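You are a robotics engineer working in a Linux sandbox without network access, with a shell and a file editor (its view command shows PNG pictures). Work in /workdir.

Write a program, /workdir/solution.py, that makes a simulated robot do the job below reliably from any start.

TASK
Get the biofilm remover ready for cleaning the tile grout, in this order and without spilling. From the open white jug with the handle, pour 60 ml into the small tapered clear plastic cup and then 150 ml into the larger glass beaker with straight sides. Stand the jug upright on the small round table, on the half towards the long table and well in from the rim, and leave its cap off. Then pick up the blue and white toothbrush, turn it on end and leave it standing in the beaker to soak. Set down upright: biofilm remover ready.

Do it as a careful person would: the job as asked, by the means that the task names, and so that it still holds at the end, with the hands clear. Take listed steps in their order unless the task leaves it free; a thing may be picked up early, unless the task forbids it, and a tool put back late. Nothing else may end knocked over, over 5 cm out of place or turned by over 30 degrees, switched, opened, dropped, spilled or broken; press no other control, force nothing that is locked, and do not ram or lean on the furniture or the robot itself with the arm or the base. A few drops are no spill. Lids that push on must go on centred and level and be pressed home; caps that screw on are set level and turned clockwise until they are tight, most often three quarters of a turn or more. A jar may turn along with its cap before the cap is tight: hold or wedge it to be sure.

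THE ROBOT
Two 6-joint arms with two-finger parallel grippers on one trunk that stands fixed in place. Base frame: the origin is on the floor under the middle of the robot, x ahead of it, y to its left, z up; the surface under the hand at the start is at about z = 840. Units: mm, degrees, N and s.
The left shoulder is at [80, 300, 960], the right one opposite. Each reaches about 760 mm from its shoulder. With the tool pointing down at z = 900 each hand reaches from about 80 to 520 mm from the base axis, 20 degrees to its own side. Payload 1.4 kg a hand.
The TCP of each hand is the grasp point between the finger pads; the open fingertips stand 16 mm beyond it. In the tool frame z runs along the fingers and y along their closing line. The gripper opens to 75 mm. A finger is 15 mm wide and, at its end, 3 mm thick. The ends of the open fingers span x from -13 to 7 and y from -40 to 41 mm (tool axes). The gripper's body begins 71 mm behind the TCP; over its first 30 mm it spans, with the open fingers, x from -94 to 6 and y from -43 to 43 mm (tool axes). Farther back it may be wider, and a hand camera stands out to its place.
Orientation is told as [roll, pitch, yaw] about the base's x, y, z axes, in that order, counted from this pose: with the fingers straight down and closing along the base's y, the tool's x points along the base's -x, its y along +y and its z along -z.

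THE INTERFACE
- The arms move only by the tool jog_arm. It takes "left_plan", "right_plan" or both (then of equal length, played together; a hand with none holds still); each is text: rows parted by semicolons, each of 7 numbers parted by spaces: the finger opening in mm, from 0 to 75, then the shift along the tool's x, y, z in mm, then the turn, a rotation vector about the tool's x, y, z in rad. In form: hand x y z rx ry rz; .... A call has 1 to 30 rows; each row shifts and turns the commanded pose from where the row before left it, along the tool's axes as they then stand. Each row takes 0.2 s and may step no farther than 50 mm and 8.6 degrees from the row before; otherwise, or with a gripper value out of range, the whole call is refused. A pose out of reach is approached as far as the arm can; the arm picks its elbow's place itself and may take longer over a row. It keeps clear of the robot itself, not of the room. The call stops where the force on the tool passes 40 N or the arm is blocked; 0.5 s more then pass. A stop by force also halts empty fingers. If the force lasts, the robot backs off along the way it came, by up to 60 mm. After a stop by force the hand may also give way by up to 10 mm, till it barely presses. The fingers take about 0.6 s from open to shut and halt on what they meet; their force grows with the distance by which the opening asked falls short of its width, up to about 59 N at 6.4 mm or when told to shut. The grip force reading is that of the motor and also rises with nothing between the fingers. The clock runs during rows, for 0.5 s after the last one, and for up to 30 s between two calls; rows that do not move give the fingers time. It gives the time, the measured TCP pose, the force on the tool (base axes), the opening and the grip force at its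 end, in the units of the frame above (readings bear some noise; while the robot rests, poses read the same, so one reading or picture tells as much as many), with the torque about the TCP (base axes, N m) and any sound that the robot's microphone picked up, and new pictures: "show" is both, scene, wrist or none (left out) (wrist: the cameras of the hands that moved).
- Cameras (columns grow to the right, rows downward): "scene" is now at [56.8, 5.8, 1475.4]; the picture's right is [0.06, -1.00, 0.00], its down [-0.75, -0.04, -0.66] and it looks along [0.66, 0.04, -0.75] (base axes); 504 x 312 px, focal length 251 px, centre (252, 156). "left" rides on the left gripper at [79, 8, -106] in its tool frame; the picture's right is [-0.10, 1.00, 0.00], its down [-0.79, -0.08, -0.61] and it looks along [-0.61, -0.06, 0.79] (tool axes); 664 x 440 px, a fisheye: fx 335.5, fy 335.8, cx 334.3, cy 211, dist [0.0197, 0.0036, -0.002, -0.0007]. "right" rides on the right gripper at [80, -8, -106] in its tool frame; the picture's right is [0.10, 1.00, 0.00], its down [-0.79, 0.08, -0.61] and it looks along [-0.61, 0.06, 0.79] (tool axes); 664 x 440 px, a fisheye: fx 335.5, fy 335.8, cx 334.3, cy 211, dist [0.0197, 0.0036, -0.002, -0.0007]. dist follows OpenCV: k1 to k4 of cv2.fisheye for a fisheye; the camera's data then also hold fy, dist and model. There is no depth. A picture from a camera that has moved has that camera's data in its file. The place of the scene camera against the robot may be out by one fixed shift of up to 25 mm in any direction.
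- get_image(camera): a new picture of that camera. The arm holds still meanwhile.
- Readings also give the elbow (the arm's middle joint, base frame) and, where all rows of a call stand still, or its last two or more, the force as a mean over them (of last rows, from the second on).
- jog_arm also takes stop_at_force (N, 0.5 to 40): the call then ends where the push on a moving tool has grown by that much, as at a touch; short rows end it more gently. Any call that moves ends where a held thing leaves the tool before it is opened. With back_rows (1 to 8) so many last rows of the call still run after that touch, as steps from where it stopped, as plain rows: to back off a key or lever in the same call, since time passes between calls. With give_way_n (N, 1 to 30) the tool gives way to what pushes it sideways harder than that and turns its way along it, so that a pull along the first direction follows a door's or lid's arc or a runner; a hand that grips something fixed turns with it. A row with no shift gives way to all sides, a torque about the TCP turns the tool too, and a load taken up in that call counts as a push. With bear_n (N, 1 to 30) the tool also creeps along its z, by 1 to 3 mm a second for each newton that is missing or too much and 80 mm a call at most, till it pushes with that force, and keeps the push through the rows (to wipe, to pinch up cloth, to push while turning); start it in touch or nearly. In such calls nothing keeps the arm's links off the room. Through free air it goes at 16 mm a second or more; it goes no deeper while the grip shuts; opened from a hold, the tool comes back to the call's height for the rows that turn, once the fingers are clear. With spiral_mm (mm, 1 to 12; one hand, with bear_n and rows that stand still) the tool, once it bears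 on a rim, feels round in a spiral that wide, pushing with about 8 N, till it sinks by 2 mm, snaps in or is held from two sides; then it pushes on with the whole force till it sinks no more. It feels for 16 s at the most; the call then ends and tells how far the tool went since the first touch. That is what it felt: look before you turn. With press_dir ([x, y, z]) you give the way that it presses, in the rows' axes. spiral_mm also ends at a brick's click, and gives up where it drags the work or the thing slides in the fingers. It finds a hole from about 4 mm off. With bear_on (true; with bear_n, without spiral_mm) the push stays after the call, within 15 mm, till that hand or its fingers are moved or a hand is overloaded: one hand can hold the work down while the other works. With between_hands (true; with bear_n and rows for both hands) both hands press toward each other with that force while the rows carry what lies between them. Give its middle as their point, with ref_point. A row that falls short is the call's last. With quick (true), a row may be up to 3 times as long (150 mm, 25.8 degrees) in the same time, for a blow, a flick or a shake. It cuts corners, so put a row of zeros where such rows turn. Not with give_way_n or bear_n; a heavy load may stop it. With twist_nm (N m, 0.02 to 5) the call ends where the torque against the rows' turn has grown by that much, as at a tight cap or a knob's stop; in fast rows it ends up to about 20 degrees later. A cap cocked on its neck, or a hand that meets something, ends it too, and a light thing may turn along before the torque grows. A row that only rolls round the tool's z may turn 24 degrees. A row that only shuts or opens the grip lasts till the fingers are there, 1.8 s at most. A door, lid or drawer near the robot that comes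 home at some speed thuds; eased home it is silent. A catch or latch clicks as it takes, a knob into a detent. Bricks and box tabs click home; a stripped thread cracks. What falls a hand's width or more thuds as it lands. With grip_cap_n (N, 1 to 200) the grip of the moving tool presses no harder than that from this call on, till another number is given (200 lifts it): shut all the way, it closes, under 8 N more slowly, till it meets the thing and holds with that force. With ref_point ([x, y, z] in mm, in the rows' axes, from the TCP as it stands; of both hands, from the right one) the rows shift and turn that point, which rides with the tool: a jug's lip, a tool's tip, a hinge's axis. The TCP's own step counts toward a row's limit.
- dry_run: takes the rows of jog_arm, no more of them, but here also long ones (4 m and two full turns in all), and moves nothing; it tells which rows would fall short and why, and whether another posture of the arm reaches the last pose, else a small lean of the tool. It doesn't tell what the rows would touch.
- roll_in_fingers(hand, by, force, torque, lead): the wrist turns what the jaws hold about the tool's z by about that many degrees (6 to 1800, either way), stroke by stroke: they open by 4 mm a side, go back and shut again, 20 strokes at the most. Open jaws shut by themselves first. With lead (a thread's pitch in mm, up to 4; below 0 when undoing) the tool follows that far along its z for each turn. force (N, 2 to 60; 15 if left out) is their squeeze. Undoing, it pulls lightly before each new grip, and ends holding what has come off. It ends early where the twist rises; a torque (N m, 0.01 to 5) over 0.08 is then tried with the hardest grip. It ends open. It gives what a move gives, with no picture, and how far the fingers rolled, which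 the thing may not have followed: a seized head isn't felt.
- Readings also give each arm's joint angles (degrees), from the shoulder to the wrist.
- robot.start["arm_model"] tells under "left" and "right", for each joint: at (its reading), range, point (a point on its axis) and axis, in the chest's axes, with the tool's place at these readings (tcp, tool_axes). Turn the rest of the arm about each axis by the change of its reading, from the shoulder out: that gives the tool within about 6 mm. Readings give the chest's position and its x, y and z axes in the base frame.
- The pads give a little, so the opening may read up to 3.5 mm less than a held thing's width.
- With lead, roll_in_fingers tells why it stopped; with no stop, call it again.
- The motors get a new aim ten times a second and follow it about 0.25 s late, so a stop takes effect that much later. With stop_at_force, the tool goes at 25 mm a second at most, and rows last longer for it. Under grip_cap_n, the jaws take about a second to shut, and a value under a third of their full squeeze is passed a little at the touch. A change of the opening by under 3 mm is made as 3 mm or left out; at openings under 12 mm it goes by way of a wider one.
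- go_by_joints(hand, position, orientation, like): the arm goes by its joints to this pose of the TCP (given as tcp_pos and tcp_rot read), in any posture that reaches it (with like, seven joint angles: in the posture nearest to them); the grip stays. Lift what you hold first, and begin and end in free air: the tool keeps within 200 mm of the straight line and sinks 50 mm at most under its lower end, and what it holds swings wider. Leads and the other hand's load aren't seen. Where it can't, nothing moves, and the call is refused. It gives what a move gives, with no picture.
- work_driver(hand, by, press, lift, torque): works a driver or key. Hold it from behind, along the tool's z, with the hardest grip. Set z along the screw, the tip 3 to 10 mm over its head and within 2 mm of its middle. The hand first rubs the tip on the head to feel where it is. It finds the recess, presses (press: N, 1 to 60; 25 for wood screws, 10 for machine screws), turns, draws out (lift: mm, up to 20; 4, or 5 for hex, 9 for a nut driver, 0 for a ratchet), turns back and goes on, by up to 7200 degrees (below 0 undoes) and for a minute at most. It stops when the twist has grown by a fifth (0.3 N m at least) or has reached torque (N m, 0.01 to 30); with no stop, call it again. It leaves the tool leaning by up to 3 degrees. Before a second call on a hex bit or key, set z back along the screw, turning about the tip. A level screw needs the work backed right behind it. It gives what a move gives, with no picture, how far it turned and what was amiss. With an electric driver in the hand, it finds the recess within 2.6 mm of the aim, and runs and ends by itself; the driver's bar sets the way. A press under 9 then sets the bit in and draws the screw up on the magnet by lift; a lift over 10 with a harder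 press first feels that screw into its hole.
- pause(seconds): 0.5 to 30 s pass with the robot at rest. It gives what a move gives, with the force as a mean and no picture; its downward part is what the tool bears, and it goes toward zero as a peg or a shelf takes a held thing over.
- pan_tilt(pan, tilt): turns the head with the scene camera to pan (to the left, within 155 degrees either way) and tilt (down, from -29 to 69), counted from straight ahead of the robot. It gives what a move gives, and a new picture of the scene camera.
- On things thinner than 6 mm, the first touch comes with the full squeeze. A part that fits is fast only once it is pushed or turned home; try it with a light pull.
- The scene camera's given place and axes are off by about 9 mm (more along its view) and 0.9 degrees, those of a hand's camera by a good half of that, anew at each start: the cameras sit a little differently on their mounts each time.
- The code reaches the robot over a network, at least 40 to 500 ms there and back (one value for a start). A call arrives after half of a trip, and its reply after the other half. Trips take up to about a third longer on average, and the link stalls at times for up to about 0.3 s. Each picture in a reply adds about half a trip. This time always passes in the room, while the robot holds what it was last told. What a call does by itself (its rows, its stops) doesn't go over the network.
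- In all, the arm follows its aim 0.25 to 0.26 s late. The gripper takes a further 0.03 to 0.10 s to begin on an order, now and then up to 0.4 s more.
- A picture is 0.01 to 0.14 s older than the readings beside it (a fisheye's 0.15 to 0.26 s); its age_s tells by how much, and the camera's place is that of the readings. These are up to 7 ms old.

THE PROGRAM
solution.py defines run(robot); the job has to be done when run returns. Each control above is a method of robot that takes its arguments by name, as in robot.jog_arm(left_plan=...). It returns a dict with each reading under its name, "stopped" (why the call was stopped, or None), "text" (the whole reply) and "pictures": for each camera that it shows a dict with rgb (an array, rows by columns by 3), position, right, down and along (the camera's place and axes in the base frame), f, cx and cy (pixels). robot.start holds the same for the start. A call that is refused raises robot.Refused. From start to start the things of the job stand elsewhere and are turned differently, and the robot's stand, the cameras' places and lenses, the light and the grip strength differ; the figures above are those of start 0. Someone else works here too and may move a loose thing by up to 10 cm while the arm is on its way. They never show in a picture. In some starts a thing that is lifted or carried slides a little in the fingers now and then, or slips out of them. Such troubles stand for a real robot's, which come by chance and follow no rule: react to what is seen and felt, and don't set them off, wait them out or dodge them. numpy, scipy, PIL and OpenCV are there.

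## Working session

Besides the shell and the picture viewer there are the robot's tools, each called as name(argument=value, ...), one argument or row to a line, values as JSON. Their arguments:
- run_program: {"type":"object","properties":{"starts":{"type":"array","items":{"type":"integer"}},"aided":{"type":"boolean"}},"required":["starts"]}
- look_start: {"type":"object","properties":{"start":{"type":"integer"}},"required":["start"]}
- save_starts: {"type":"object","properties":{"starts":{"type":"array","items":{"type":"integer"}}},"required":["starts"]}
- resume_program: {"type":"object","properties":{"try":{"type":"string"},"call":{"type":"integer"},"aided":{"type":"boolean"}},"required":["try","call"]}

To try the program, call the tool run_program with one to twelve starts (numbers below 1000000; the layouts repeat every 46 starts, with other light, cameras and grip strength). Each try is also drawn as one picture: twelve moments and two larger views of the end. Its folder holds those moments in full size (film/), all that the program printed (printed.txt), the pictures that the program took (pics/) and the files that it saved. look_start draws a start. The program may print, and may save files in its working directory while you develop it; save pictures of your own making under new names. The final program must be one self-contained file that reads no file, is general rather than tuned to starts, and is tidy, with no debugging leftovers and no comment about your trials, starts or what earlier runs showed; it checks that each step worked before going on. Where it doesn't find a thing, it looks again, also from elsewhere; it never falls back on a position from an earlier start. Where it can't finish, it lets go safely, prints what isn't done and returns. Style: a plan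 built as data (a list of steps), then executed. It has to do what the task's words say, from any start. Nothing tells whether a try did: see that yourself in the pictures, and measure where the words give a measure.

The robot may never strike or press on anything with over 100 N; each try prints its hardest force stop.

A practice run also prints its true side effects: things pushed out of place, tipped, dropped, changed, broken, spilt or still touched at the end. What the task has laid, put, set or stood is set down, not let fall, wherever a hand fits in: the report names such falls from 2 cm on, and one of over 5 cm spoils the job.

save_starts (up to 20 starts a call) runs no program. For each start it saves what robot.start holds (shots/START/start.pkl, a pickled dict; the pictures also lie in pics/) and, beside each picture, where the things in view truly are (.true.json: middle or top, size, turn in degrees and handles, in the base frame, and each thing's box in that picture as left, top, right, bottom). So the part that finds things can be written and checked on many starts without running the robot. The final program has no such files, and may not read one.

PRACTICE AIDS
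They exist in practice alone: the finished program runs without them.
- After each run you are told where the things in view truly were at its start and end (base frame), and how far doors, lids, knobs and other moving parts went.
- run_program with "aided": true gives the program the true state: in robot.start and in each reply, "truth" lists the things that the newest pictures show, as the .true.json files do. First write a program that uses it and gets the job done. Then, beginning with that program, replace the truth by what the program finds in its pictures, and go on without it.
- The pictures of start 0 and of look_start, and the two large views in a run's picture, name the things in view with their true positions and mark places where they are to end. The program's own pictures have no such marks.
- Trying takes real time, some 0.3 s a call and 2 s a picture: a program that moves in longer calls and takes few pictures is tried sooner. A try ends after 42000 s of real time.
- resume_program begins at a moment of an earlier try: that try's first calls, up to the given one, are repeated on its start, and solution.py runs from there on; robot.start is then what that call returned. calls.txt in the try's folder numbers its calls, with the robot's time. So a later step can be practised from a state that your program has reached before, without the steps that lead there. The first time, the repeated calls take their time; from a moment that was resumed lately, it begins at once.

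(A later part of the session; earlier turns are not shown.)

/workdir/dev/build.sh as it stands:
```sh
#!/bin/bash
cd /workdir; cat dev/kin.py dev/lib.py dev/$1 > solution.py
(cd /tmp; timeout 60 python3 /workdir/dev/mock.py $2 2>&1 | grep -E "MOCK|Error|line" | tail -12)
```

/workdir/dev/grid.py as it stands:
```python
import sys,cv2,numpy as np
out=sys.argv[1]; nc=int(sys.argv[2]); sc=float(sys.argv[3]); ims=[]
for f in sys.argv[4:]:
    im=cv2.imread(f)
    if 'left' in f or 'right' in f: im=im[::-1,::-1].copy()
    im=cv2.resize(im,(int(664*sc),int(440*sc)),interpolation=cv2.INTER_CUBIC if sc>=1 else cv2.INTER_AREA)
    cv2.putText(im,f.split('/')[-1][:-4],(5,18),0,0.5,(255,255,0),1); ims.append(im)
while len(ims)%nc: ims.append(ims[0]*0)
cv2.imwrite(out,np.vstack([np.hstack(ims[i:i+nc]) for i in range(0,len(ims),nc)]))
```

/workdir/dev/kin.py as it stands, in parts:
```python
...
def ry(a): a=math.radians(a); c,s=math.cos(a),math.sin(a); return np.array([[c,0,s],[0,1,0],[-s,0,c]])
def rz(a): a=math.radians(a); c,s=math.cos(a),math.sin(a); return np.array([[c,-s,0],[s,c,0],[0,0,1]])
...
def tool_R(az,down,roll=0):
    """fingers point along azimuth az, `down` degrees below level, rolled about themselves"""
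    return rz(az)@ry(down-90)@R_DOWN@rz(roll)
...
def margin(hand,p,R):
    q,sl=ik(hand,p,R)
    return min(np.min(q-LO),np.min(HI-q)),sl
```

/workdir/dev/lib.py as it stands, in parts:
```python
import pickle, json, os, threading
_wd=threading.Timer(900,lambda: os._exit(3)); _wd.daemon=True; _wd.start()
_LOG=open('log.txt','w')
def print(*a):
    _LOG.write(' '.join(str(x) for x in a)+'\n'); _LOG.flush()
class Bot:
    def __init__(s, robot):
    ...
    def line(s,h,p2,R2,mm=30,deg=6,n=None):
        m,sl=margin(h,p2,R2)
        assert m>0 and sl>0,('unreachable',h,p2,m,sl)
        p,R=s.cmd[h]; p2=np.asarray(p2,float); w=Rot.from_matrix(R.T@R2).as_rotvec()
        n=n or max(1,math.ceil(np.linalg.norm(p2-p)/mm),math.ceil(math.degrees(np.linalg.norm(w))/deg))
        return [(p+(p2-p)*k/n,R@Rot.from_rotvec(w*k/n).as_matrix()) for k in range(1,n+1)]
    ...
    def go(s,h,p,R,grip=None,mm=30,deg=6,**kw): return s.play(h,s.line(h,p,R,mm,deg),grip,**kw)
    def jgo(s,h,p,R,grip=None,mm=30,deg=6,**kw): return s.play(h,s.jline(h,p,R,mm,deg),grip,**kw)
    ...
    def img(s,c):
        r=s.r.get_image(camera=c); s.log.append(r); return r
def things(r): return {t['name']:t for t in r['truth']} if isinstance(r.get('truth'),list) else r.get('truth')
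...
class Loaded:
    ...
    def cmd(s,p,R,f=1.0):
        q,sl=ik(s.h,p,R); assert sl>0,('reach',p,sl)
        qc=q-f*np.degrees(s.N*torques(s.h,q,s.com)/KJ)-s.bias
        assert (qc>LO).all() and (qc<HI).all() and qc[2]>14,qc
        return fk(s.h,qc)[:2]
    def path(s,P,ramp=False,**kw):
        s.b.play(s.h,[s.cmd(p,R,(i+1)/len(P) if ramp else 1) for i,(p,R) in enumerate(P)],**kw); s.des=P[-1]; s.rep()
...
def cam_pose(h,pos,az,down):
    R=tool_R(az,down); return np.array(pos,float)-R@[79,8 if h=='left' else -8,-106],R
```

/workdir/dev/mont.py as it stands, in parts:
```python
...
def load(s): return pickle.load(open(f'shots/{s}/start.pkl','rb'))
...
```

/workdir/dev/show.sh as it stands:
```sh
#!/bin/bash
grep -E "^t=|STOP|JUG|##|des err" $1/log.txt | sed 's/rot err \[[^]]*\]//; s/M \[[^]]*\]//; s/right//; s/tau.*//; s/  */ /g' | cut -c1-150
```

```bash
cd /workdir; tail -5 runs/018_start19/printed.txt; dev/show.sh runs/018_start19 | cut -c1-135 | awk 'NR<30 || NR%4==0' | head -70; ls runs/018_start19/pics | grep png | tr '\n' ' '
```

```text
t=1.4 [ 329.3 -319.5 976.6] err [-0.7 0.5 -3.4] dq [ 0.1 0.6 0.2 -0. 0.1 0.2] F [2.7, 0.7, -1.9] w 75.0 0.1
t=3.1 left [330.1 329.6 976.3] err [ 0.1 -0.4 -3.7] dq [-0.2 0.7 0.2 -0.2 -0.2 -0.3] F [1.7, -0.2, -1.6] w 75.0 0.2
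t=7.2 left [551. 175.9 960.9] err [0.8 2. 4.1] dq [ 0.1 -0.6 0.1 0. -0.7 -0.1] F [2.3, 0.7, 1.1] w 75.0 0.0
t=11.0 [ 425.2 -142.9 971.1] err [ 1.6 -1.3 -0.9] dq [-0.4 0.3 -0.5 0.7 -0.4 -0.3] F [3.4, 2.1, 1.4] w 75.0 0.1
t=12.2 [ 462.2 -126.1 950.4] err [-4. 0.8 -1.6] dq [ 0.5 -0.5 0.5 0.6 0.5 0. ] F [-4.7, -1.3, 0.7] w 75.0 0.1
t=14.1 [ 516.8 -108.2 954.2] err [-1.4 0.8 2.2] dq [ 0.3 -0.4 0.4 -0.5 0.5 0.2] F [-4.1, -2.1, -1.3] w 75.0 0.1
t=16.2 [ 517.1 -108.3 954. ] err [-1.1 0.7 2. ] dq [ 0.1 -0.4 0.2 -0.2 -0. 0.2] F [-3.5, -1.9, 1.0] w 60.5 57.8
 JUG ([556.0, -96.0, 938.0], -161.0, 0, [840.0, 1036.0], [[529.0, -105.0, 1022.0]])
t=17.5 [ 522.7 -107.4 1007.6] err [ -12.9 -5.5 -108.9] dq [-0.1 4. 3.4 11.4 -0.3 0.1] F [-1.4, 0.9, -13.8] w 60.5 57.9
 des err [4.5 1.6 5.6] dq [-0.1 0.5 0.1 -2.7 -0.1 0.1] 
 JUG ([560.0, -94.0, 990.0], -161.0, 1, [890.0, 1089.0], [[532.0, -103.0, 1074.0]])
t=18.9 [ 571.6 -27.8 1023.6] err [ -14.1 -3.7 -104.3] dq [ 0.1 2.7 3.8 11.5 -1.3 -0.2] F [-9.1, -6.9, -11.3] w 60.5 58.6
 des err [ 0. 2.5 17.6] dq [ 0.1 -1.3 0.5 -2.2 -0.5 -0.2] 
 JUG ([610.0, -15.0, 1003.0], -164.0, 2, [904.0, 1103.0], [[581.0, -23.0, 1087.0]])
t=20.3 [566.3 -18.3 986.7] err [ -16.6 -8.4 -100.4] dq [-0.2 2.9 3.7 11.7 -1.7 1.7] F [-9.7, -8.6, -9.1] w 60.5 57.9
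 des err [-0.8 -4.7 -5.2] dq [-0.3 -0. 0.2 1.1 0.4 0.4] 
 JUG ([608.0, -14.0, 965.0], -166.0, 21, [861.0, 1070.0], [[576.0, 9.0, 1045.0]])
t=21.6 [560.4 3.6 971.9] err [-14.9 -3.5 -91.8] dq [ 0. 2.8 3.4 11.3 -2.6 2.5] F [-6.8, -6.7, -6.9] w 60.5 58.3
 des err [-2.1 0.2 -4. ] dq [ 0.1 -0. -0. 1.4 -0.3 0. ] 
 JUG ([604.0, 6.0, 952.0], -165.0, 36, [853.0, 1051.0], [[565.0, 47.0, 1021.0]])
## a 40
t=22.9 [561. 6.3 969.2] err [-11.8 -5.1 -86.9] dq [-0.2 2.8 3.1 10.9 -2.4 2.9] F [-8.2, -8.8, -7.4] w 60.5 58.5
 des err [-0.2 -2. -2.4] dq [-0.1 -0. -0.2 1.4 0. 0.1] 
 JUG ([606.0, 7.0, 950.0], -165.0, 41, [854.0, 1046.0], [[566.0, 54.0, 1014.0]])
## {'name': 'lab beaker', 'centre': [621.0, 102.0, 887.0], 'size': [75.0, 71.0, 95.0], 'yaw': 135.0, 'tilt': 0, 'foot_top_z': [840.0, 9
## a 42
t=27.3 [563.2 6.4 972.9] err [ -9.7 -3. -81.5] dq [-0.3 2.7 2.9 10.1 -2.9 2.7] F [-1.3, -1.9, -6.0] w 60.5 57.9
 des err [ 1.5 -0.2 2.1] dq [-0.2 -0.2 -0.4 0.6 -0.5 -0.2] 
 JUG ([608.0, 7.0, 955.0], -165.0, 43, [861.0, 1048.0], [[566.0, 56.0, 1017.0]])
t=31.1 [563.1 4.6 971.9] err [ -9.8 -2.9 -80.8] dq [-0.3 2.5 2.7 10.9 -2.8 3.5] F [-2.1, -1.3, -7.8] w 60.5 58.0
## a 46
## {'name': 'lab beaker', 'centre': [621.0, 102.0, 887.0], 'size': [75.0, 71.0, 95.0], 'yaw': 135.0, 'tilt': 0, 'foot_top_z': [840.0, 9
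 JUG ([611.0, 3.0, 954.0], -165.0, 49, [865.0, 1043.0], [[567.0, 57.0, 1010.0]])
 des err [2.2 0.9 5.2] dq [-0.1 -0.1 -1.2 1.2 0.1 0. ] 
t=46.9 [5.659e+02 1.000e-01 9.735e+02] err [ -6.8 -0.7 -73.5] dq [-0.2 2.4 2. 10.9 -2.6 3.9] F [2.9, 2.4, -6.7] w 60.5 57.1
## a 54
## {'name': 'lab beaker', 'centre': [621.0, 102.0, 887.0], 'size': [75.0, 71.0, 95.0], 'yaw': 135.0, 'tilt': 0, 'foot_top_z': [840.0, 9
 JUG ([613.0, -3.0, 956.0], -165.0, 57, [876.0, 1037.0], [[567.0, 58.0, 1003.0]])
 des err [2.2 0.5 4.2] dq [-0.1 -0.1 -1.1 1.5 0.1 -0.1] 
t=62.6 [566.9 -4.4 970.4] err [ -5.2 -0.3 -71.9] dq [-0.1 2.5 1.9 10.5 -1.9 4.1] F [-1.1, -2.0, -5.5] w 60.5 57.8
## a 62
## {'name': 'lab beaker', 'centre': [621.0, 102.0, 887.0], 'size': [75.0, 71.0, 95.0], 'yaw': 135.0, 'tilt': 0, 'foot_top_z': [840.0, 9
 JUG ([615.0, -8.0, 956.0], -165.0, 65, [886.0, 1026.0], [[568.0, 59.0, 991.0]])
 des err [2.4 1.3 4.8] dq [-0.1 -0.2 -1.1 1.4 -0.2 -0.1] 
t=78.4 [567.9 -7.4 965.8] err [ -3.3 -0.1 -72.8] dq [-0.1 3. 2.1 9.6 -1.6 3.8] F [1.1, 0.2, -5.8] w 60.5 58.4
## a 70
## {'name': 'lab beaker', 'centre': [621.0, 102.0, 887.0], 'size': [75.0, 71.0, 95.0], 'yaw': 135.0, 'tilt': 0, 'foot_top_z': [840.0, 9
 JUG ([617.0, -10.0, 957.0], -164.0, 73, [898.0, 1016.0], [[567.0, 61.0, 981.0]])
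 des err [1.7 0.8 2.2] dq [-0.1 -0.1 -0.9 1.9 0. -0.2] 
t=94.5 [567.9 -8.7 967.9] err [ -1.8 -0. -70.4] dq [-0.1 2.6 2.1 10.2 -1.2 3.9] F [-2.6, -3.9, -4.6] w 60.5 57.9
## a 78
000_left.png 000_right.png 000_scene.png 003_scene.png 004_left.png 009_right.png 009_scene.png 011_scene.png 013_scene.png 015_scene.png 017_scene.png 019_left.png 021_left.png 022_scene.png 023_right.png 025_left.png 027_left.png 030_left.png 032_left.png 034_left.png 037_left.png 039_left.png 041_left.png 042_scene.png 043_right.png 045_left.png 047_left.png 050_left.png 052_left.png 054_left.png 057_left.png 059_left.png 061_left.png 062_scene.png 063_right.png 065_left.png 067_left.png 070_left.png 072_left.png 074_left.png 077_left.png 079_left.png 081_left.png 082_scene.png 083_right.png 085_left.png 087_left.png 090_left.png 092_left.png 094_left.png 097_left.png 099_left.png 101_left.png 102_scene.png 103_right.png 105_left.png 107_left.png 110_left.png 112_left.png 
```

View /workdir/runs/018_start19/film.png

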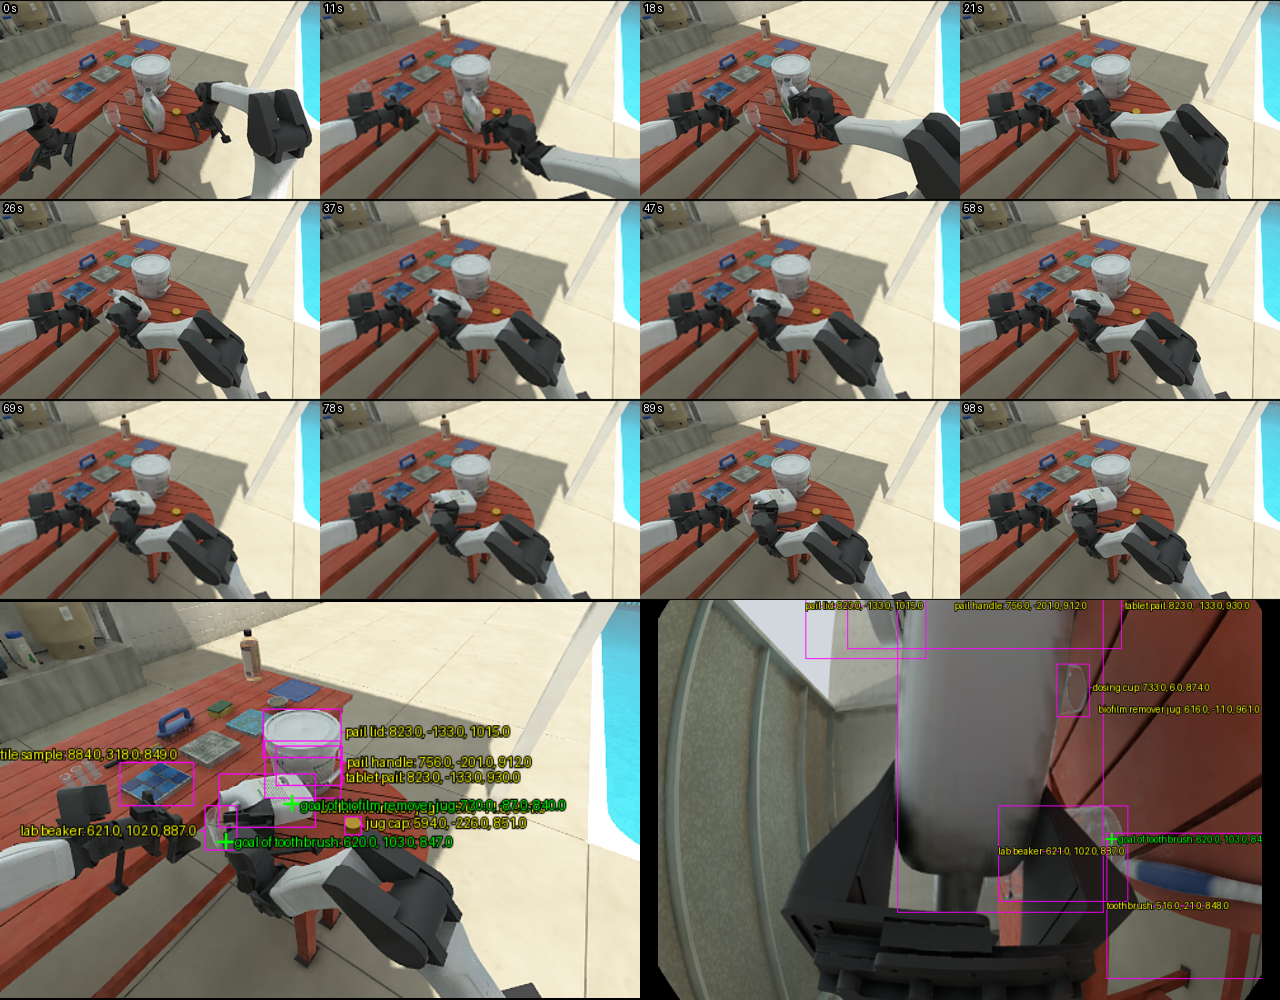

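```bash
cd /workdir; ls -l --time-style=full-iso runs/018_start19/pics/*.png | awk '{print $7,$9}' | sed 's/\.[0-9]* / /' | awk 'NR%6==1'; tail -5 runs/018_start19/calls.txt; tail -6 runs/018_start19/log.txt | cut -c1-400; cd runs/018_start19/pics; python3 ../../../dev/grid.py ../../../dev/g.png 3 0.9 019_left.png 061_left.png 074_left.png 081_left.png 087_left.png 094_left.png 101_left.png 107_left.png 112_left.png
```

```text
00:00:00 runs/018_start19/pics/000_left.png
00:00:00 runs/018_start19/pics/009_scene.png
00:00:00 runs/018_start19/pics/021_left.png
00:00:00 runs/018_start19/pics/032_left.png
00:00:00 runs/018_start19/pics/043_right.png
00:00:00 runs/018_start19/pics/057_left.png
00:00:00 runs/018_start19/pics/067_left.png
00:00:00 runs/018_start19/pics/081_left.png
00:00:00 runs/018_start19/pics/092_left.png
00:00:00 runs/018_start19/pics/103_right.png
99 94.5 s go_by_joints
100 94.7 s get_image
101 97.0 s pause
102 97.2 s get_image
103 98.2 s go_by_joints
## a 76
t=94.5 right [567.9  -8.7 967.9] err [ -1.8  -0.  -70.4] rot err [-6.5 10.7  1.1] dq [-0.1  2.6  2.1 10.2 -1.2  3.9] F [-2.6, -3.9, -4.6] M [0.18, 0.54, 0.06] w 60.5 57.9
   des err [1.9 1.  1.7] dq [-0.1 -0.1 -1.   1.9 -0.  -0.2] tau/N [ 0.     0.56   0.376  0.175 -0.021  0.077] raw dq [-0.11  2.63  2.07 10.22 -1.17  3.95]
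   JUG ([616.0, -11.0, 958.0], -164.0, 78, [905.0, 1010.0], [[567.0, 61.0, 976.0]])
##  {'name': 'lab beaker', 'centre': [621.0, 102.0, 887.0], 'size': [75.0, 71.0, 95.0], 'yaw': 135.0, 'tilt': 0, 'foot_top_z': [840.0, 935.0]}
## a 78
```

View /workdir/dev/g.png

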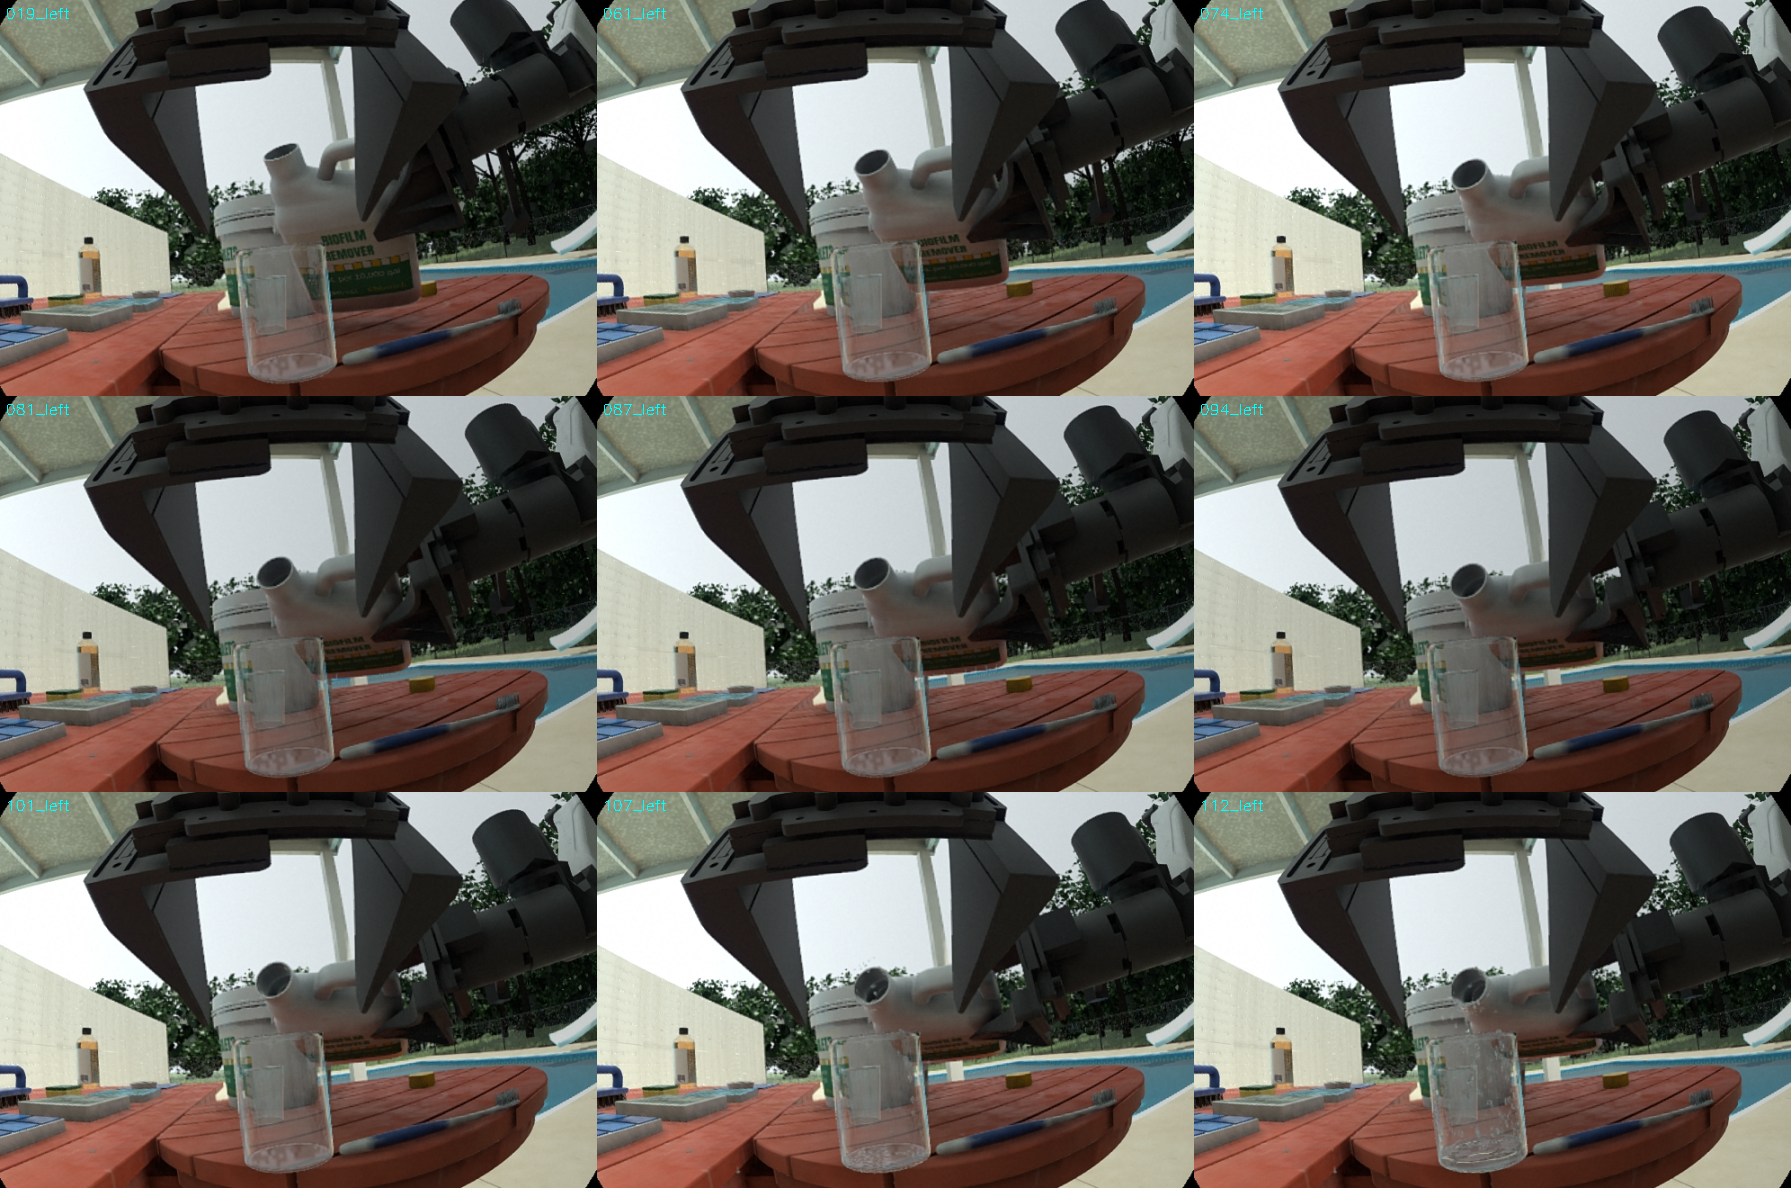

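```bash
cd /workdir; cat > dev/crop.py <<'E'
import sys,cv2,numpy as np
out=sys.argv[1]; nc=int(sys.argv[2]); sc=float(sys.argv[3]); x0,y0,x1,y1=map(int,sys.argv[4].split(',')); ims=[]
for f in sys.argv[5:]:
    im=cv2.imread(f)
    if 'left' in f or 'right' in f: im=im[::-1,::-1].copy()
    im=cv2.resize(im[y0:y1,x0:x1],None,fx=sc,fy=sc,interpolation=cv2.INTER_CUBIC)
    cv2.putText(im,f.split('/')[-1][:-4],(5,18),0,0.5,(255,255,0),1); ims.append(im)
while len(ims)%nc: ims.append(ims[0]*0)
cv2.imwrite(out,np.vstack([np.hstack(ims[i:i+nc]) for i in range(0,len(ims),nc)]))
E
cd runs/018_start19/pics; python3 ../../../dev/crop.py ../../../dev/g.png 4 3.2 250,170,390,435 105_left.png 107_left.png 110_left.png 112_left.png; cat 112_left.json | head -c 900; ls ..
```

```text
{"position": [471.9, 278.8, 932.0], "right": [0.7837, 0.6142, 0.0924], "down": [-0.2047, 0.1151, 0.972], "along": [0.5864, -0.7807, 0.216], "f": 335.5, "cx": 334.3, "cy": 211.0, "fy": 335.8, "dist": [0.0197, 0.0036, -0.002, -0.0007], "model": "fisheye", "age_s": 0.204}calls.txt
film
film.png
log.txt
pics
printed.txt
solution.py
```

View /workdir/dev/g.png

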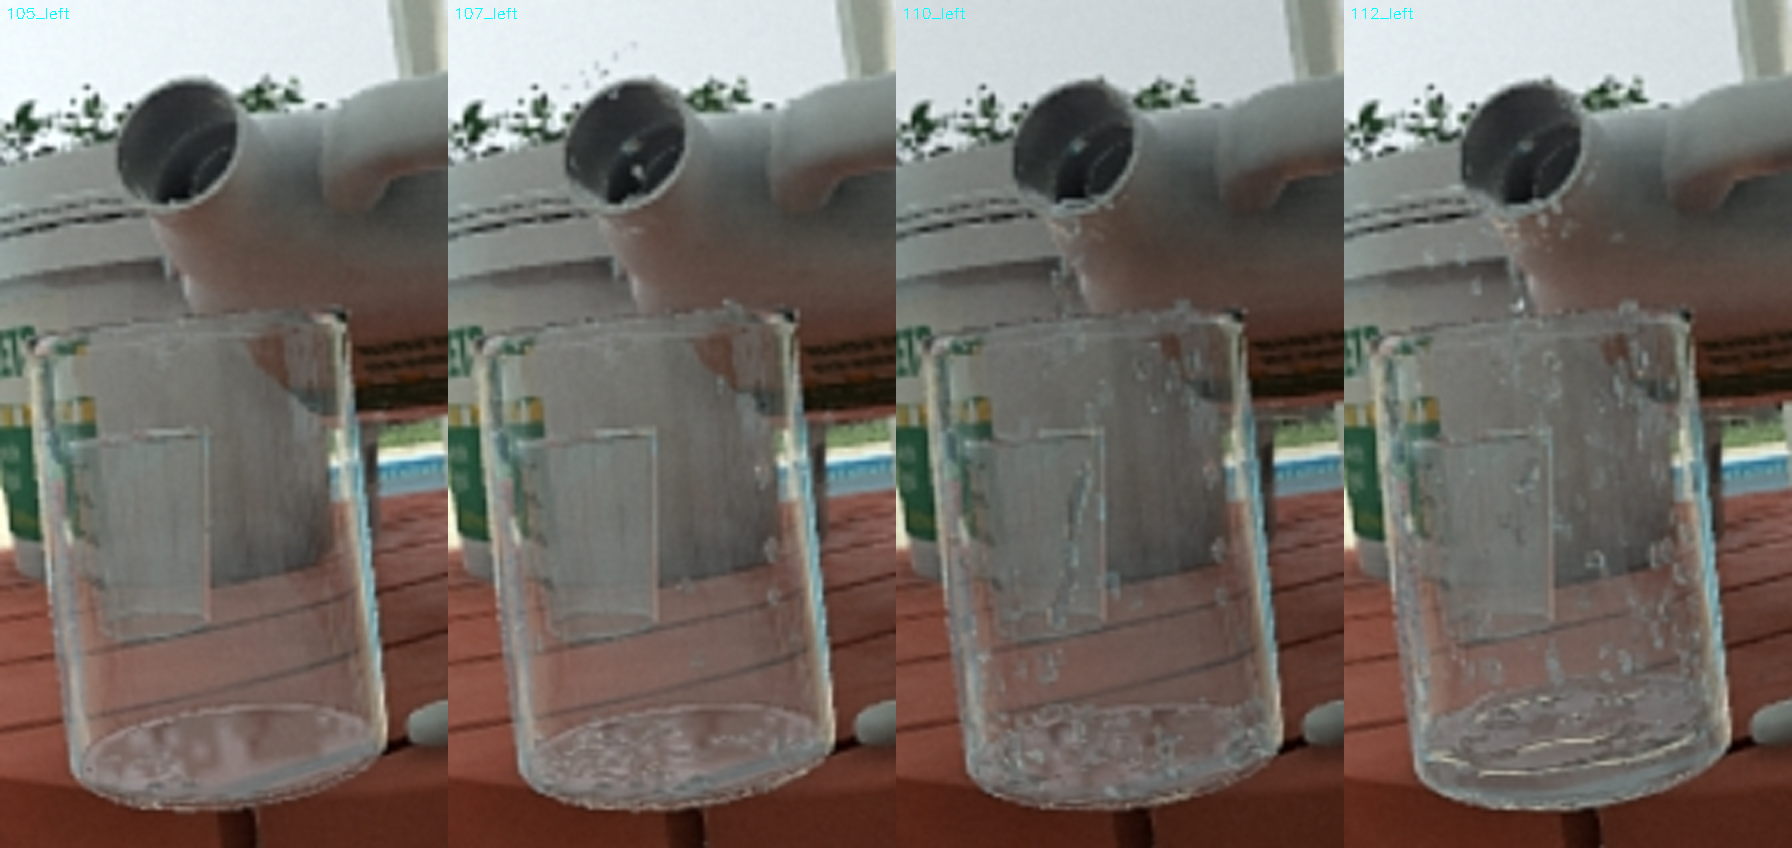

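```bash
cd /workdir
cat > dev/lay.py <<'E'
import json,numpy as np
def layout(s):
    th={}
    for c in ['scene','left','right']:
        for t in json.load(open(f'/workdir/shots/{s}/pics/000_{c}.true.json'))['things']: th.setdefault(t['name'],t)
    B=np.array(th['lab beaker']['centre'][:2]); j=th['biofilm remover jug']
    return dict(beaker=B,cup=np.array(th['dosing cup']['centre'][:2]),jug=np.array(j['centre'][:2]),hd=(j['yaw']+360)%360-180,
      pail=B+[202,-236],centre=B+[10,-289],cap=B+[-27,-329],tb=np.array(th['toothbrush']['centre'][:2]),tby=th['toothbrush']['yaw'],all=th)
E
cat > dev/plan1.py <<'E'
import sys; sys.path.insert(0,'/workdir/dev')
from kin import *; from lay import layout
def box(x,y,z,st=16):
    g=[np.linspace(a,b,max(2,int(abs(b-a)/st)+2)) for a,b in (x,y,z)]
    return np.stack(np.meshgrid(*g),-1).reshape(-1,3)
J=np.vstack([box((-63,63),(-32,32),(0,145)),box((25,59),(-17,17),(145,196)),box((-60,25),(-9,9),(145,190))])
F=np.array([[x,s*(33+20*t),16-87*t] for t in np.linspace(0,1,7) for x in np.linspace(-13-81*t,7,6) for s in (-1,1)])
H=np.vstack([F,box((-94,7),(-55,55),(-105,-71)),box((-78,-10),(-34,34),(-200,-105)),box((60,100),(-28,12),(-126,-90))])
G=(np.array([-40,0,112.]),tool_R(0,15))
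P=np.vstack([J,G[0]+H@G[1].T])
def need(L,V,psi,side,th,phi=90,m=12):
    R=rz(psi+side*phi)@ry(th)@rz(-side*phi); lip=np.array([42,0,196.])+rz(side*phi)@[17,0,0]
    Q=(P-lip)@R.T; xy=Q[:,:2]+V
    if (np.linalg.norm(xy-L['pail'],axis=1)<110+m).any(): return None
    fl=np.zeros(len(Q))
    for k,r,h in (('cup',30,68),('beaker',37,95)): fl=np.where(np.linalg.norm(xy-L[k],axis=1)<r+m,np.maximum(fl,h),fl)
    hh=(fl+m-Q[:,2]).max()
    p=np.r_[V,840+hh]+R@(G[0]-lip); mg,sl=margin(HAND,p,R@G[1])
    return hh if mg>3 and sl>8 else None
for s in range(46):
    L=layout(s); out=[]
    for HAND,side in (('right',1),('right',-1)):
      for k in ('cup','beaker'):
        best=(999,0,0)
        for phi in (90,75,60):
          for psi in range(-70,110,4):
            v=[need(L,L[k],psi,side,th,phi) for th in (72,82)]
            if None not in v and v[0]+(90-phi)*.1<best[0]: best=(round(v[0]),psi,phi)
        out.append(best)
    print(s,'D',round(np.linalg.norm(L['cup']-[60,-300])),'cup L',out[0],'R',out[2],' beaker L',out[1],'R',out[3])
E
python3 dev/plan1.py
```

```text
0 D 705 cup L (110, 2, 75) R (126, -34, 75)  beaker L (137, -18, 90) R (137, -34, 90)
1 D 677 cup L (92, -2, 90) R (131, -38, 75)  beaker L (137, -18, 90) R (137, -34, 90)
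2 D 762 cup L (999, 0, 0) R (129, -22, 75)  beaker L (137, -22, 90) R (137, -34, 90)
3 D 732 cup L (92, 2, 90) R (144, -26, 75)  beaker L (137, -22, 90) R (137, -22, 90)
4 D 694 cup L (92, -14, 90) R (92, 66, 90)  beaker L (137, -22, 90) R (137, -34, 90)
5 D 689 cup L (95, 2, 75) R (126, -38, 60)  beaker L (137, -18, 90) R (137, -34, 90)
6 D 767 cup L (999, 0, 0) R (129, -18, 75)  beaker L (137, -22, 90) R (137, -34, 90)
7 D 667 cup L (92, -2, 90) R (131, 54, 75)  beaker L (137, -18, 90) R (137, -34, 90)
8 D 744 cup L (999, 0, 0) R (100, -26, 60)  beaker L (137, -22, 90) R (137, -46, 90)
9 D 793 cup L (999, 0, 0) R (134, -2, 75)  beaker L (137, -18, 90) R (137, -22, 90)
10 D 637 cup L (92, 18, 90) R (92, 74, 90)  beaker L (141, -14, 90) R (137, -18, 90)
11 D 750 cup L (92, -14, 90) R (144, -26, 75)  beaker L (137, -22, 90) R (137, -22, 90)
12 D 679 cup L (92, -14, 90) R (92, 70, 90)  beaker L (137, -18, 90) R (137, -34, 90)
13 D 744 cup L (118, -2, 75) R (117, -22, 60)  beaker L (137, -22, 90) R (137, -34, 90)
14 D 734 cup L (148, -22, 90) R (126, -26, 60)  beaker L (137, -22, 90) R (137, -34, 90)
15 D 729 cup L (110, -2, 75) R (126, -26, 60)  beaker L (137, -22, 90) R (137, -34, 90)
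16 D 657 cup L (92, -6, 90) R (117, -50, 60)  beaker L (137, -22, 90) R (137, -46, 90)
17 D 683 cup L (92, -10, 90) R (123, -42, 60)  beaker L (137, -18, 90) R (137, -34, 90)
18 D 683 cup L (103, -14, 75) R (92, 66, 90)  beaker L (137, -18, 90) R (137, -34, 90)
19 D 739 cup L (999, 0, 0) R (136, -22, 75)  beaker L (137, -14, 90) R (137, -18, 90)
20 D 714 cup L (148, -22, 90) R (119, -30, 60)  beaker L (137, -18, 90) R (137, -34, 90)
21 D 676 cup L (92, -6, 90) R (132, -42, 75)  beaker L (137, -18, 90) R (137, -34, 90)
22 D 661 cup L (92, -14, 90) R (110, -54, 60)  beaker L (137, -22, 90) R (137, -46, 90)
23 D 712 cup L (115, -6, 75) R (122, -30, 60)  beaker L (137, -18, 90) R (137, -34, 90)
24 D 682 cup L (92, -10, 90) R (132, -42, 75)  beaker L (137, -18, 90) R (137, -34, 90)
25 D 683 cup L (92, 2, 90) R (92, 78, 90)  beaker L (137, -14, 90) R (137, -18, 90)
26 D 759 cup L (999, 0, 0) R (111, -10, 60)  beaker L (137, -18, 90) R (137, -34, 90)
27 D 749 cup L (999, 0, 0) R (134, -18, 75)  beaker L (137, -14, 90) R (137, -18, 90)
28 D 678 cup L (92, -18, 90) R (92, 66, 90)  beaker L (137, -18, 90) R (137, -34, 90)
29 D 746 cup L (92, -6, 90) R (144, -22, 75)  beaker L (137, -22, 90) R (137, -22, 90)
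30 D 764 cup L (999, 0, 0) R (124, -14, 75)  beaker L (137, -18, 90) R (137, -34, 90)
31 D 636 cup L (92, 10, 90) R (92, 70, 90)  beaker L (137, -18, 90) R (137, -34, 90)
32 D 740 cup L (153, -26, 90) R (123, -26, 60)  beaker L (137, -22, 90) R (137, -34, 90)
33 D 751 cup L (999, 0, 0) R (116, -14, 60)  beaker L (137, -18, 90) R (137, -34, 90)
34 D 768 cup L (999, 0, 0) R (123, -14, 75)  beaker L (137, -18, 90) R (137, -34, 90)
35 D 714 cup L (92, -6, 90) R (139, -26, 75)  beaker L (137, -14, 90) R (137, -18, 90)
36 D 768 cup L (999, 0, 0) R (122, -18, 75)  beaker L (137, -22, 90) R (137, -34, 90)
37 D 743 cup L (140, -14, 90) R (140, -22, 75)  beaker L (137, -18, 90) R (137, -22, 90)
38 D 642 cup L (92, 2, 90) R (130, -50, 75)  beaker L (137, -22, 90) R (137, -46, 90)
39 D 747 cup L (999, 0, 0) R (116, -18, 60)  beaker L (137, -18, 90) R (137, -34, 90)
40 D 699 cup L (92, -6, 90) R (92, 78, 90)  beaker L (137, -14, 90) R (137, -18, 90)
41 D 702 cup L (92, 10, 90) R (92, 70, 90)  beaker L (137, -22, 90) R (137, -22, 90)
42 D 747 cup L (999, 0, 0) R (123, -22, 60)  beaker L (137, -22, 90) R (137, -34, 90)
43 D 679 cup L (92, 2, 90) R (135, -42, 75)  beaker L (137, -22, 90) R (137, -34, 90)
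44 D 752 cup L (999, 0, 0) R (107, -14, 60)  beaker L (137, -18, 90) R (137, -34, 90)
45 D 710 cup L (92, -6, 90) R (92, 70, 90)  beaker L (137, -18, 90) R (137, -22, 90)
```

```bash
cd /workdir; sed -i 's/threading.Timer(900/threading.Timer(WATCHDOG/; s/^import pickle, json, os, threading/import pickle, json, os, threading, time\nWATCHDOG=3600/' dev/lib.py
python3 - <<'E'
s=open('/workdir/dev/lib.py').read()
s=s.replace("    _LOG.write(' '.join(str(x) for x in a)+'\\n'); _LOG.flush()","    _LOG.write(' '.join(str(x) for x in a)+' @%d\\n'%(time.time()-_T0)); _LOG.flush()").replace("_LOG=open","_T0=time.time(); _LOG=open")
open('/workdir/dev/lib.py','w').write(s)
E
cat > dev/e12.py <<'E'
def run(robot):
    b=Bot(robot)
    b.go('right',[330,-320,980],b.cmd['right'][1])
    b.go('left',[330,330,980],b.cmd['left'][1])
    T=things(b.img('scene'))
    j=T['biofilm remover jug']; c=np.array(j['centre']); c[2]=840; hd=(j['yaw']+360)%360-180
    az=hd-90
    for d,z,dn in ((250,100,30),(250,190,45),(200,250,60)):
        b.jgo('right',*cam_pose('right',c+rz(az)@[-d,0,z],az,dn),show='wrist')
    b.jgo('right',*cam_pose('right',c+rz(az+50)@[-250,0,150],az+50,40),show='wrist')
    b.jgo('right',*cam_pose('right',c+rz(az)@[-250,0,150],az,40))
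    b.jgo('right',[330,-320,980],tool_R(0,80))
    V=np.array(T['dosing cup']['centre']); V[2]=840
    for a,d,z,dn in ((110,220,100,30),(110,220,60,25)):
        b.jgo('left',*cam_pose('left',V+rz(a)@[d,0,z],a-180+20,dn),show='wrist')
E
dev/build.sh e12.py 28
```

```text
  File "/workdir/dev/mock.py", line 33, in <module>
    m.run(Mock(int(sys.argv[1]))); print('MOCK OK')
  File "/workdir/solution.py", line 147, in run
  File "/workdir/solution.py", line 92, in jgo
    def jgo(s,h,p,R,grip=None,mm=30,deg=6,**kw): return s.play(h,s.jline(h,p,R,mm,deg),grip,**kw)
  File "/workdir/solution.py", line 70, in jline
AssertionError: ('unreachable', 'left', array([709.02438582,   8.00944169, 955.4160069 ]), np.float64(11.77), -29.87067960438344)
```

```bash
cd /workdir; sed -i 's/((110,220,100,30),(110,220,60,25))/((105,250,100,30),(105,250,70,25))/; s/a-180+20/a-180+25/' dev/e12.py; dev/build.sh e12.py 28
```

```text
  File "/workdir/dev/mock.py", line 33, in <module>
    m.run(Mock(int(sys.argv[1]))); print('MOCK OK')
  File "/workdir/solution.py", line 147, in run
  File "/workdir/solution.py", line 92, in jgo
    def jgo(s,h,p,R,grip=None,mm=30,deg=6,**kw): return s.play(h,s.jline(h,p,R,mm,deg),grip,**kw)
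  File "/workdir/solution.py", line 70, in jline
AssertionError: ('unreachable', 'left', array([719.56405608,  42.75852169, 955.4160069 ]), np.float64(11.77), -30.54722854013073)
```

```bash
cd /workdir; sed -i 's/((105,250,100,30),(105,250,70,25))/((115,290,100,25),(165,260,80,25))/; s/a-180+25/a-180+(20 if a<140 else 0)/' dev/e12.py; dev/build.sh e12.py 28
```

```text
MOCK OK
```

run_program(
  starts=[28],
  aided=true,
)

```text
start 28: the program ran to its end; ended at 23 s after 11 calls; force stops 0; side effects: jug is still touched; picture: runs/019_start28/film.png
truly, at the start (base frame, mm): biofilm remover jug middle [585.0, -136.0, 938.0], turned -73.0 degrees; dosing cup middle [706.0, -93.0, 874.0], turned 121.0 degrees; lab beaker middle [621.0, 32.0, 887.0], turned 135.0 degrees; round table end top [730.0, -158.0, 840.0], turned 135.0 degrees; toothbrush middle [516.0, -49.0, 848.0], turned -135.0 degrees; jug cap middle [594.0, -297.0, 851.0], turned 135.0 degrees; stirring rod middle [665.0, 396.0, 843.0], turned 143.0 degrees; measuring jug middle [403.0, 615.0, 912.0], turned 155.0 degrees; pail handle middle [756.0, -271.0, 912.0], turned to -0.0 degrees (shut 0.0, open 251.0); meter hood middle [625.0, 639.0, 904.0], turned to -0.0 degrees (shut 0.0, open 105.0); tablet pail middle [823.0, -204.0, 930.0], turned 135.0 degrees
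truly, at the end (base frame, mm): biofilm remover jug middle [578.0, -161.0, 938.0], turned -60.0 degrees; dosing cup middle [706.0, -93.0, 874.0], turned 121.0 degrees; lab beaker middle [621.0, 32.0, 887.0], turned 135.0 degrees; round table end top [730.0, -158.0, 840.0], turned 135.0 degrees; toothbrush middle [516.0, -49.0, 848.0], turned -135.0 degrees; jug cap middle [594.0, -297.0, 851.0], turned 135.0 degrees; pail handle middle [756.0, -271.0, 912.0], turned to -0.0 degrees (shut 0.0, open 251.0); tablet pail middle [823.0, -204.0, 930.0], turned 135.0 degrees; pail lid middle [823.0, -204.0, 1015.0], turned 135.0 degrees; tile sample middle [884.0, 247.0, 849.0], turned 137.0 degrees
truly, parts that move: pail handle turns from 0 (shut) to 251 (open) degrees: -0 at the start, -0 to -0 on the way, -0 at the end; meter hood turns from 0 (shut) to 105 (open) degrees: -0 at the start, -0 to -0 on the way, -0 at the end
```

```bash
cd /workdir/runs/019_start28; cut -c1-90 log.txt; cd pics; python3 ../../../dev/grid.py ../../../dev/g.png 3 0.95 $(ls 0*_right.png 0*_left.png | grep -v ^000)
```

```text
t=1.4 right [ 330.5 -317.2  980.1] err [0.5 2.8 0.1] rot err [-0.1 -0.2 -0.1] dq [ 0.6 -0.
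t=2.8 left [332.1 329.  972.7] err [ 2.1 -1.  -7.3] rot err [0.  0.7 0.2] dq [-0.2  1.1  0
t=6.1 right [ 470.4 -164.9  952.2] err [ 1.3 -1.8 -3.2] rot err [-0.4  0.6 -0.2] dq [-0.3 
t=7.4 right [ 468.6 -165.3 1009.3] err [-0.1 -2.1 -1.6] rot err [ 0.1 -0.4 -0.2] dq [-0.3 
t=8.9 right [ 507.4 -152.6 1041.8] err [-0.1 -1.3  4.1] rot err [ 0.1 -0.5 -0.1] dq [-0.1 
t=11.6 right [ 532.3 -241.5  984.7] err [0.8 0.  2.3] rot err [-0.3 -0.2 -0.2] dq [ 0.1 -0
t=14.5 right [ 471.3 -163.9  978.8] err [ 1.5 -1.  -3.6] rot err [-0.2  0.7  0.2] dq [-0.3
t=16.7 right [ 329.2 -319.7  976.3] err [-0.8  0.3 -3.7] rot err [0.  0.9 0. ] dq [0.1 0.7
t=20.6 left [667.3  74.8 967.7] err [-2.   2.2  0.9] rot err [0.2 0.5 0.5] dq [ 0.  -0.6  
t=22.5 left [586.5 -49.7 945.1] err [ 8.7 17.2 -1.7] rot err [ 1.4 -0.4  2.7] dq [ 1.2  0.
```

View /workdir/dev/g.png

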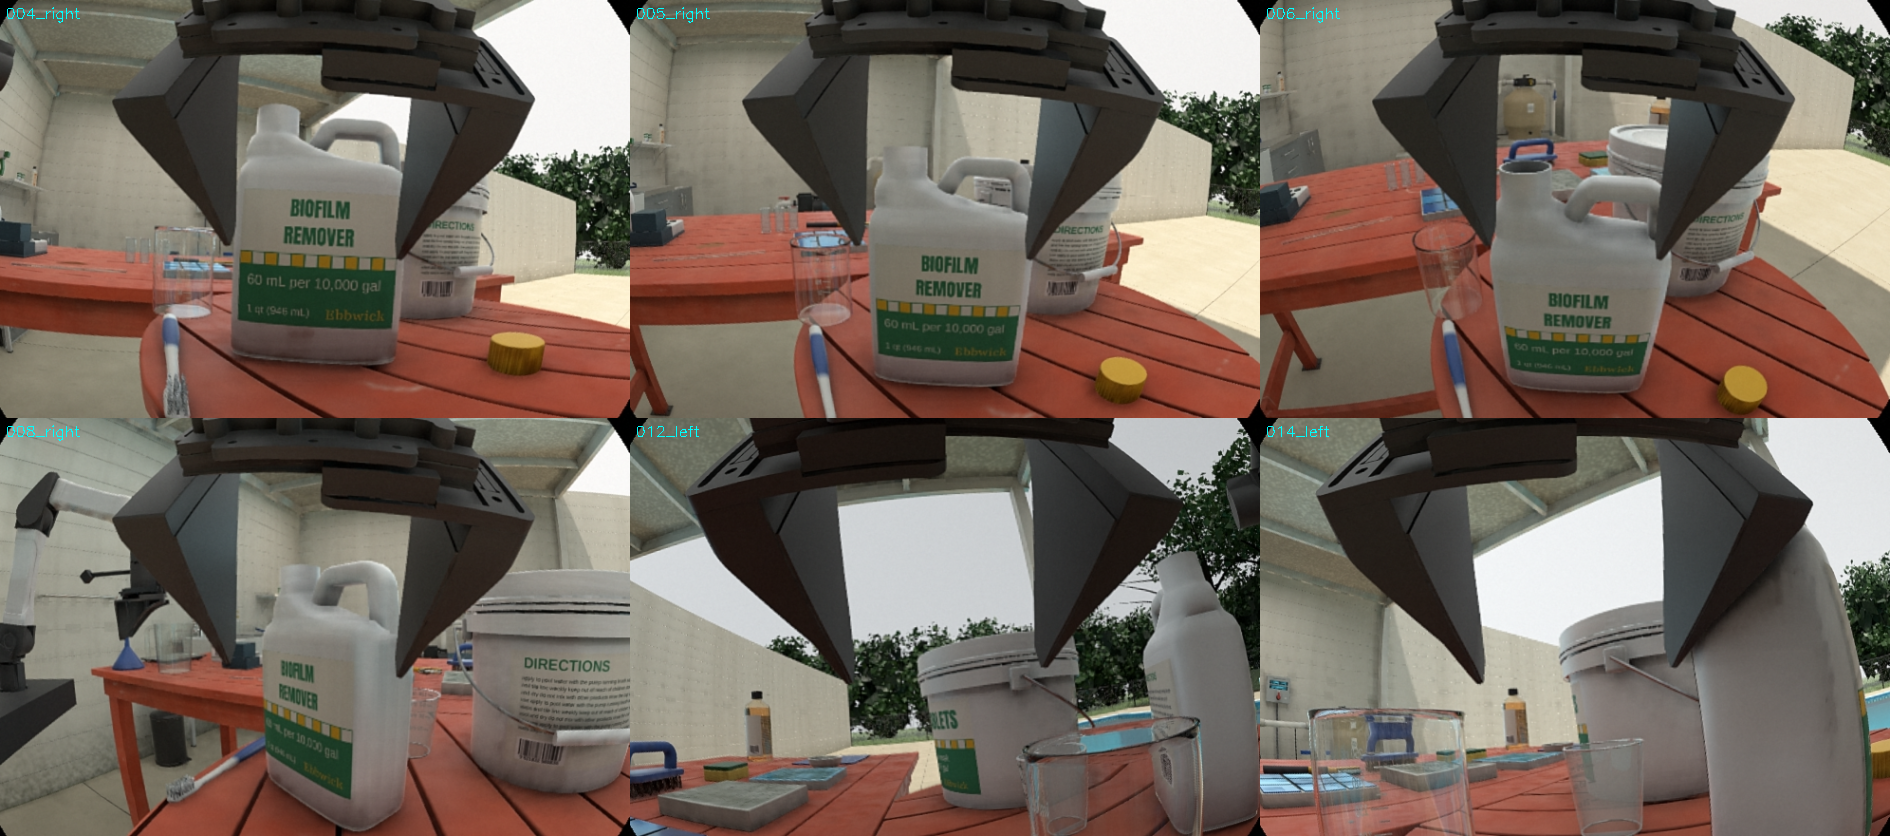

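```bash
cd /workdir; cat > dev/cam.py <<'E'
import json,cv2,numpy as np
from scipy.spatial.transform import Rotation as Rot
def load(path):
    d=json.load(open(path[:-4]+'.json')); d['rgb']=cv2.imread(path)[:,:,::-1].copy(); return d
def project(d,P):
    Q=(np.asarray(P,float)-d['position'])@np.array([d['right'],d['down'],d['along']]).T
    if d.get('model')=='fisheye':
        r=np.hypot(Q[...,0],Q[...,1])+1e-9; t=np.arctan2(r,Q[...,2]); k=d['dist']
        s=t*(1+k[0]*t**2+k[1]*t**4+k[2]*t**6+k[3]*t**8)/r
    else: s=1/Q[...,2]
    return np.stack([d['cx']+d['f']*s*Q[...,0],d['cy']+d.get('fy',d['f'])*s*Q[...,1]],-1)
def sample(d,P,img=None):
    uv=project(d,P).astype(np.float32)
    return cv2.remap(d['rgb'] if img is None else img,uv[...,0],uv[...,1],cv2.INTER_CUBIC)
E
python3 - <<'E'
import sys; sys.path.insert(0,'/workdir/dev')
from cam import *; from kin import *
c=np.array([585,-136,840.]); R=rz(107); out=[]
for f,y in (('004',0),('005',0),('004',32)):
    d=load(f'/workdir/runs/019_start28/pics/{f}_right.png')
    X,Z=np.meshgrid(np.arange(90,-90,-1/3.4),np.arange(225,-25,-1/3.4))
    im=sample(d,c+np.stack([X,X*0+y,Z],-1)@R.T)[:,:,::-1].copy()
    for x in range(-80,90,20): cv2.line(im,(int((90-x)*3.4),0),(int((90-x)*3.4),2000),(255,255,0),1); cv2.putText(im,str(x),(int((90-x)*3.4),12),0,.4,(0,0,255))
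    for z in range(0,220,20): cv2.line(im,(0,int((225-z)*3.4)),(2000,int((225-z)*3.4)),(255,255,0),1); cv2.putText(im,str(z),(0,int((225-z)*3.4)),0,.4,(0,0,255))
    out.append(im)
cv2.imwrite('/workdir/dev/g.png',np.hstack(out))
d=json.load(open('/workdir/shots/3/pics/000_scene.json')); print(d)
E
```

```text
{'position': [68.6, -3.5, 1493.3], 'right': [-0.0304, -0.9995, 0.0], 'down': [-0.6341, 0.0193, -0.773], 'along': [0.7727, -0.0235, -0.6344], 'f': 249.6, 'cx': 252.0, 'cy': 156.0, 'age_s': 0.128}
```

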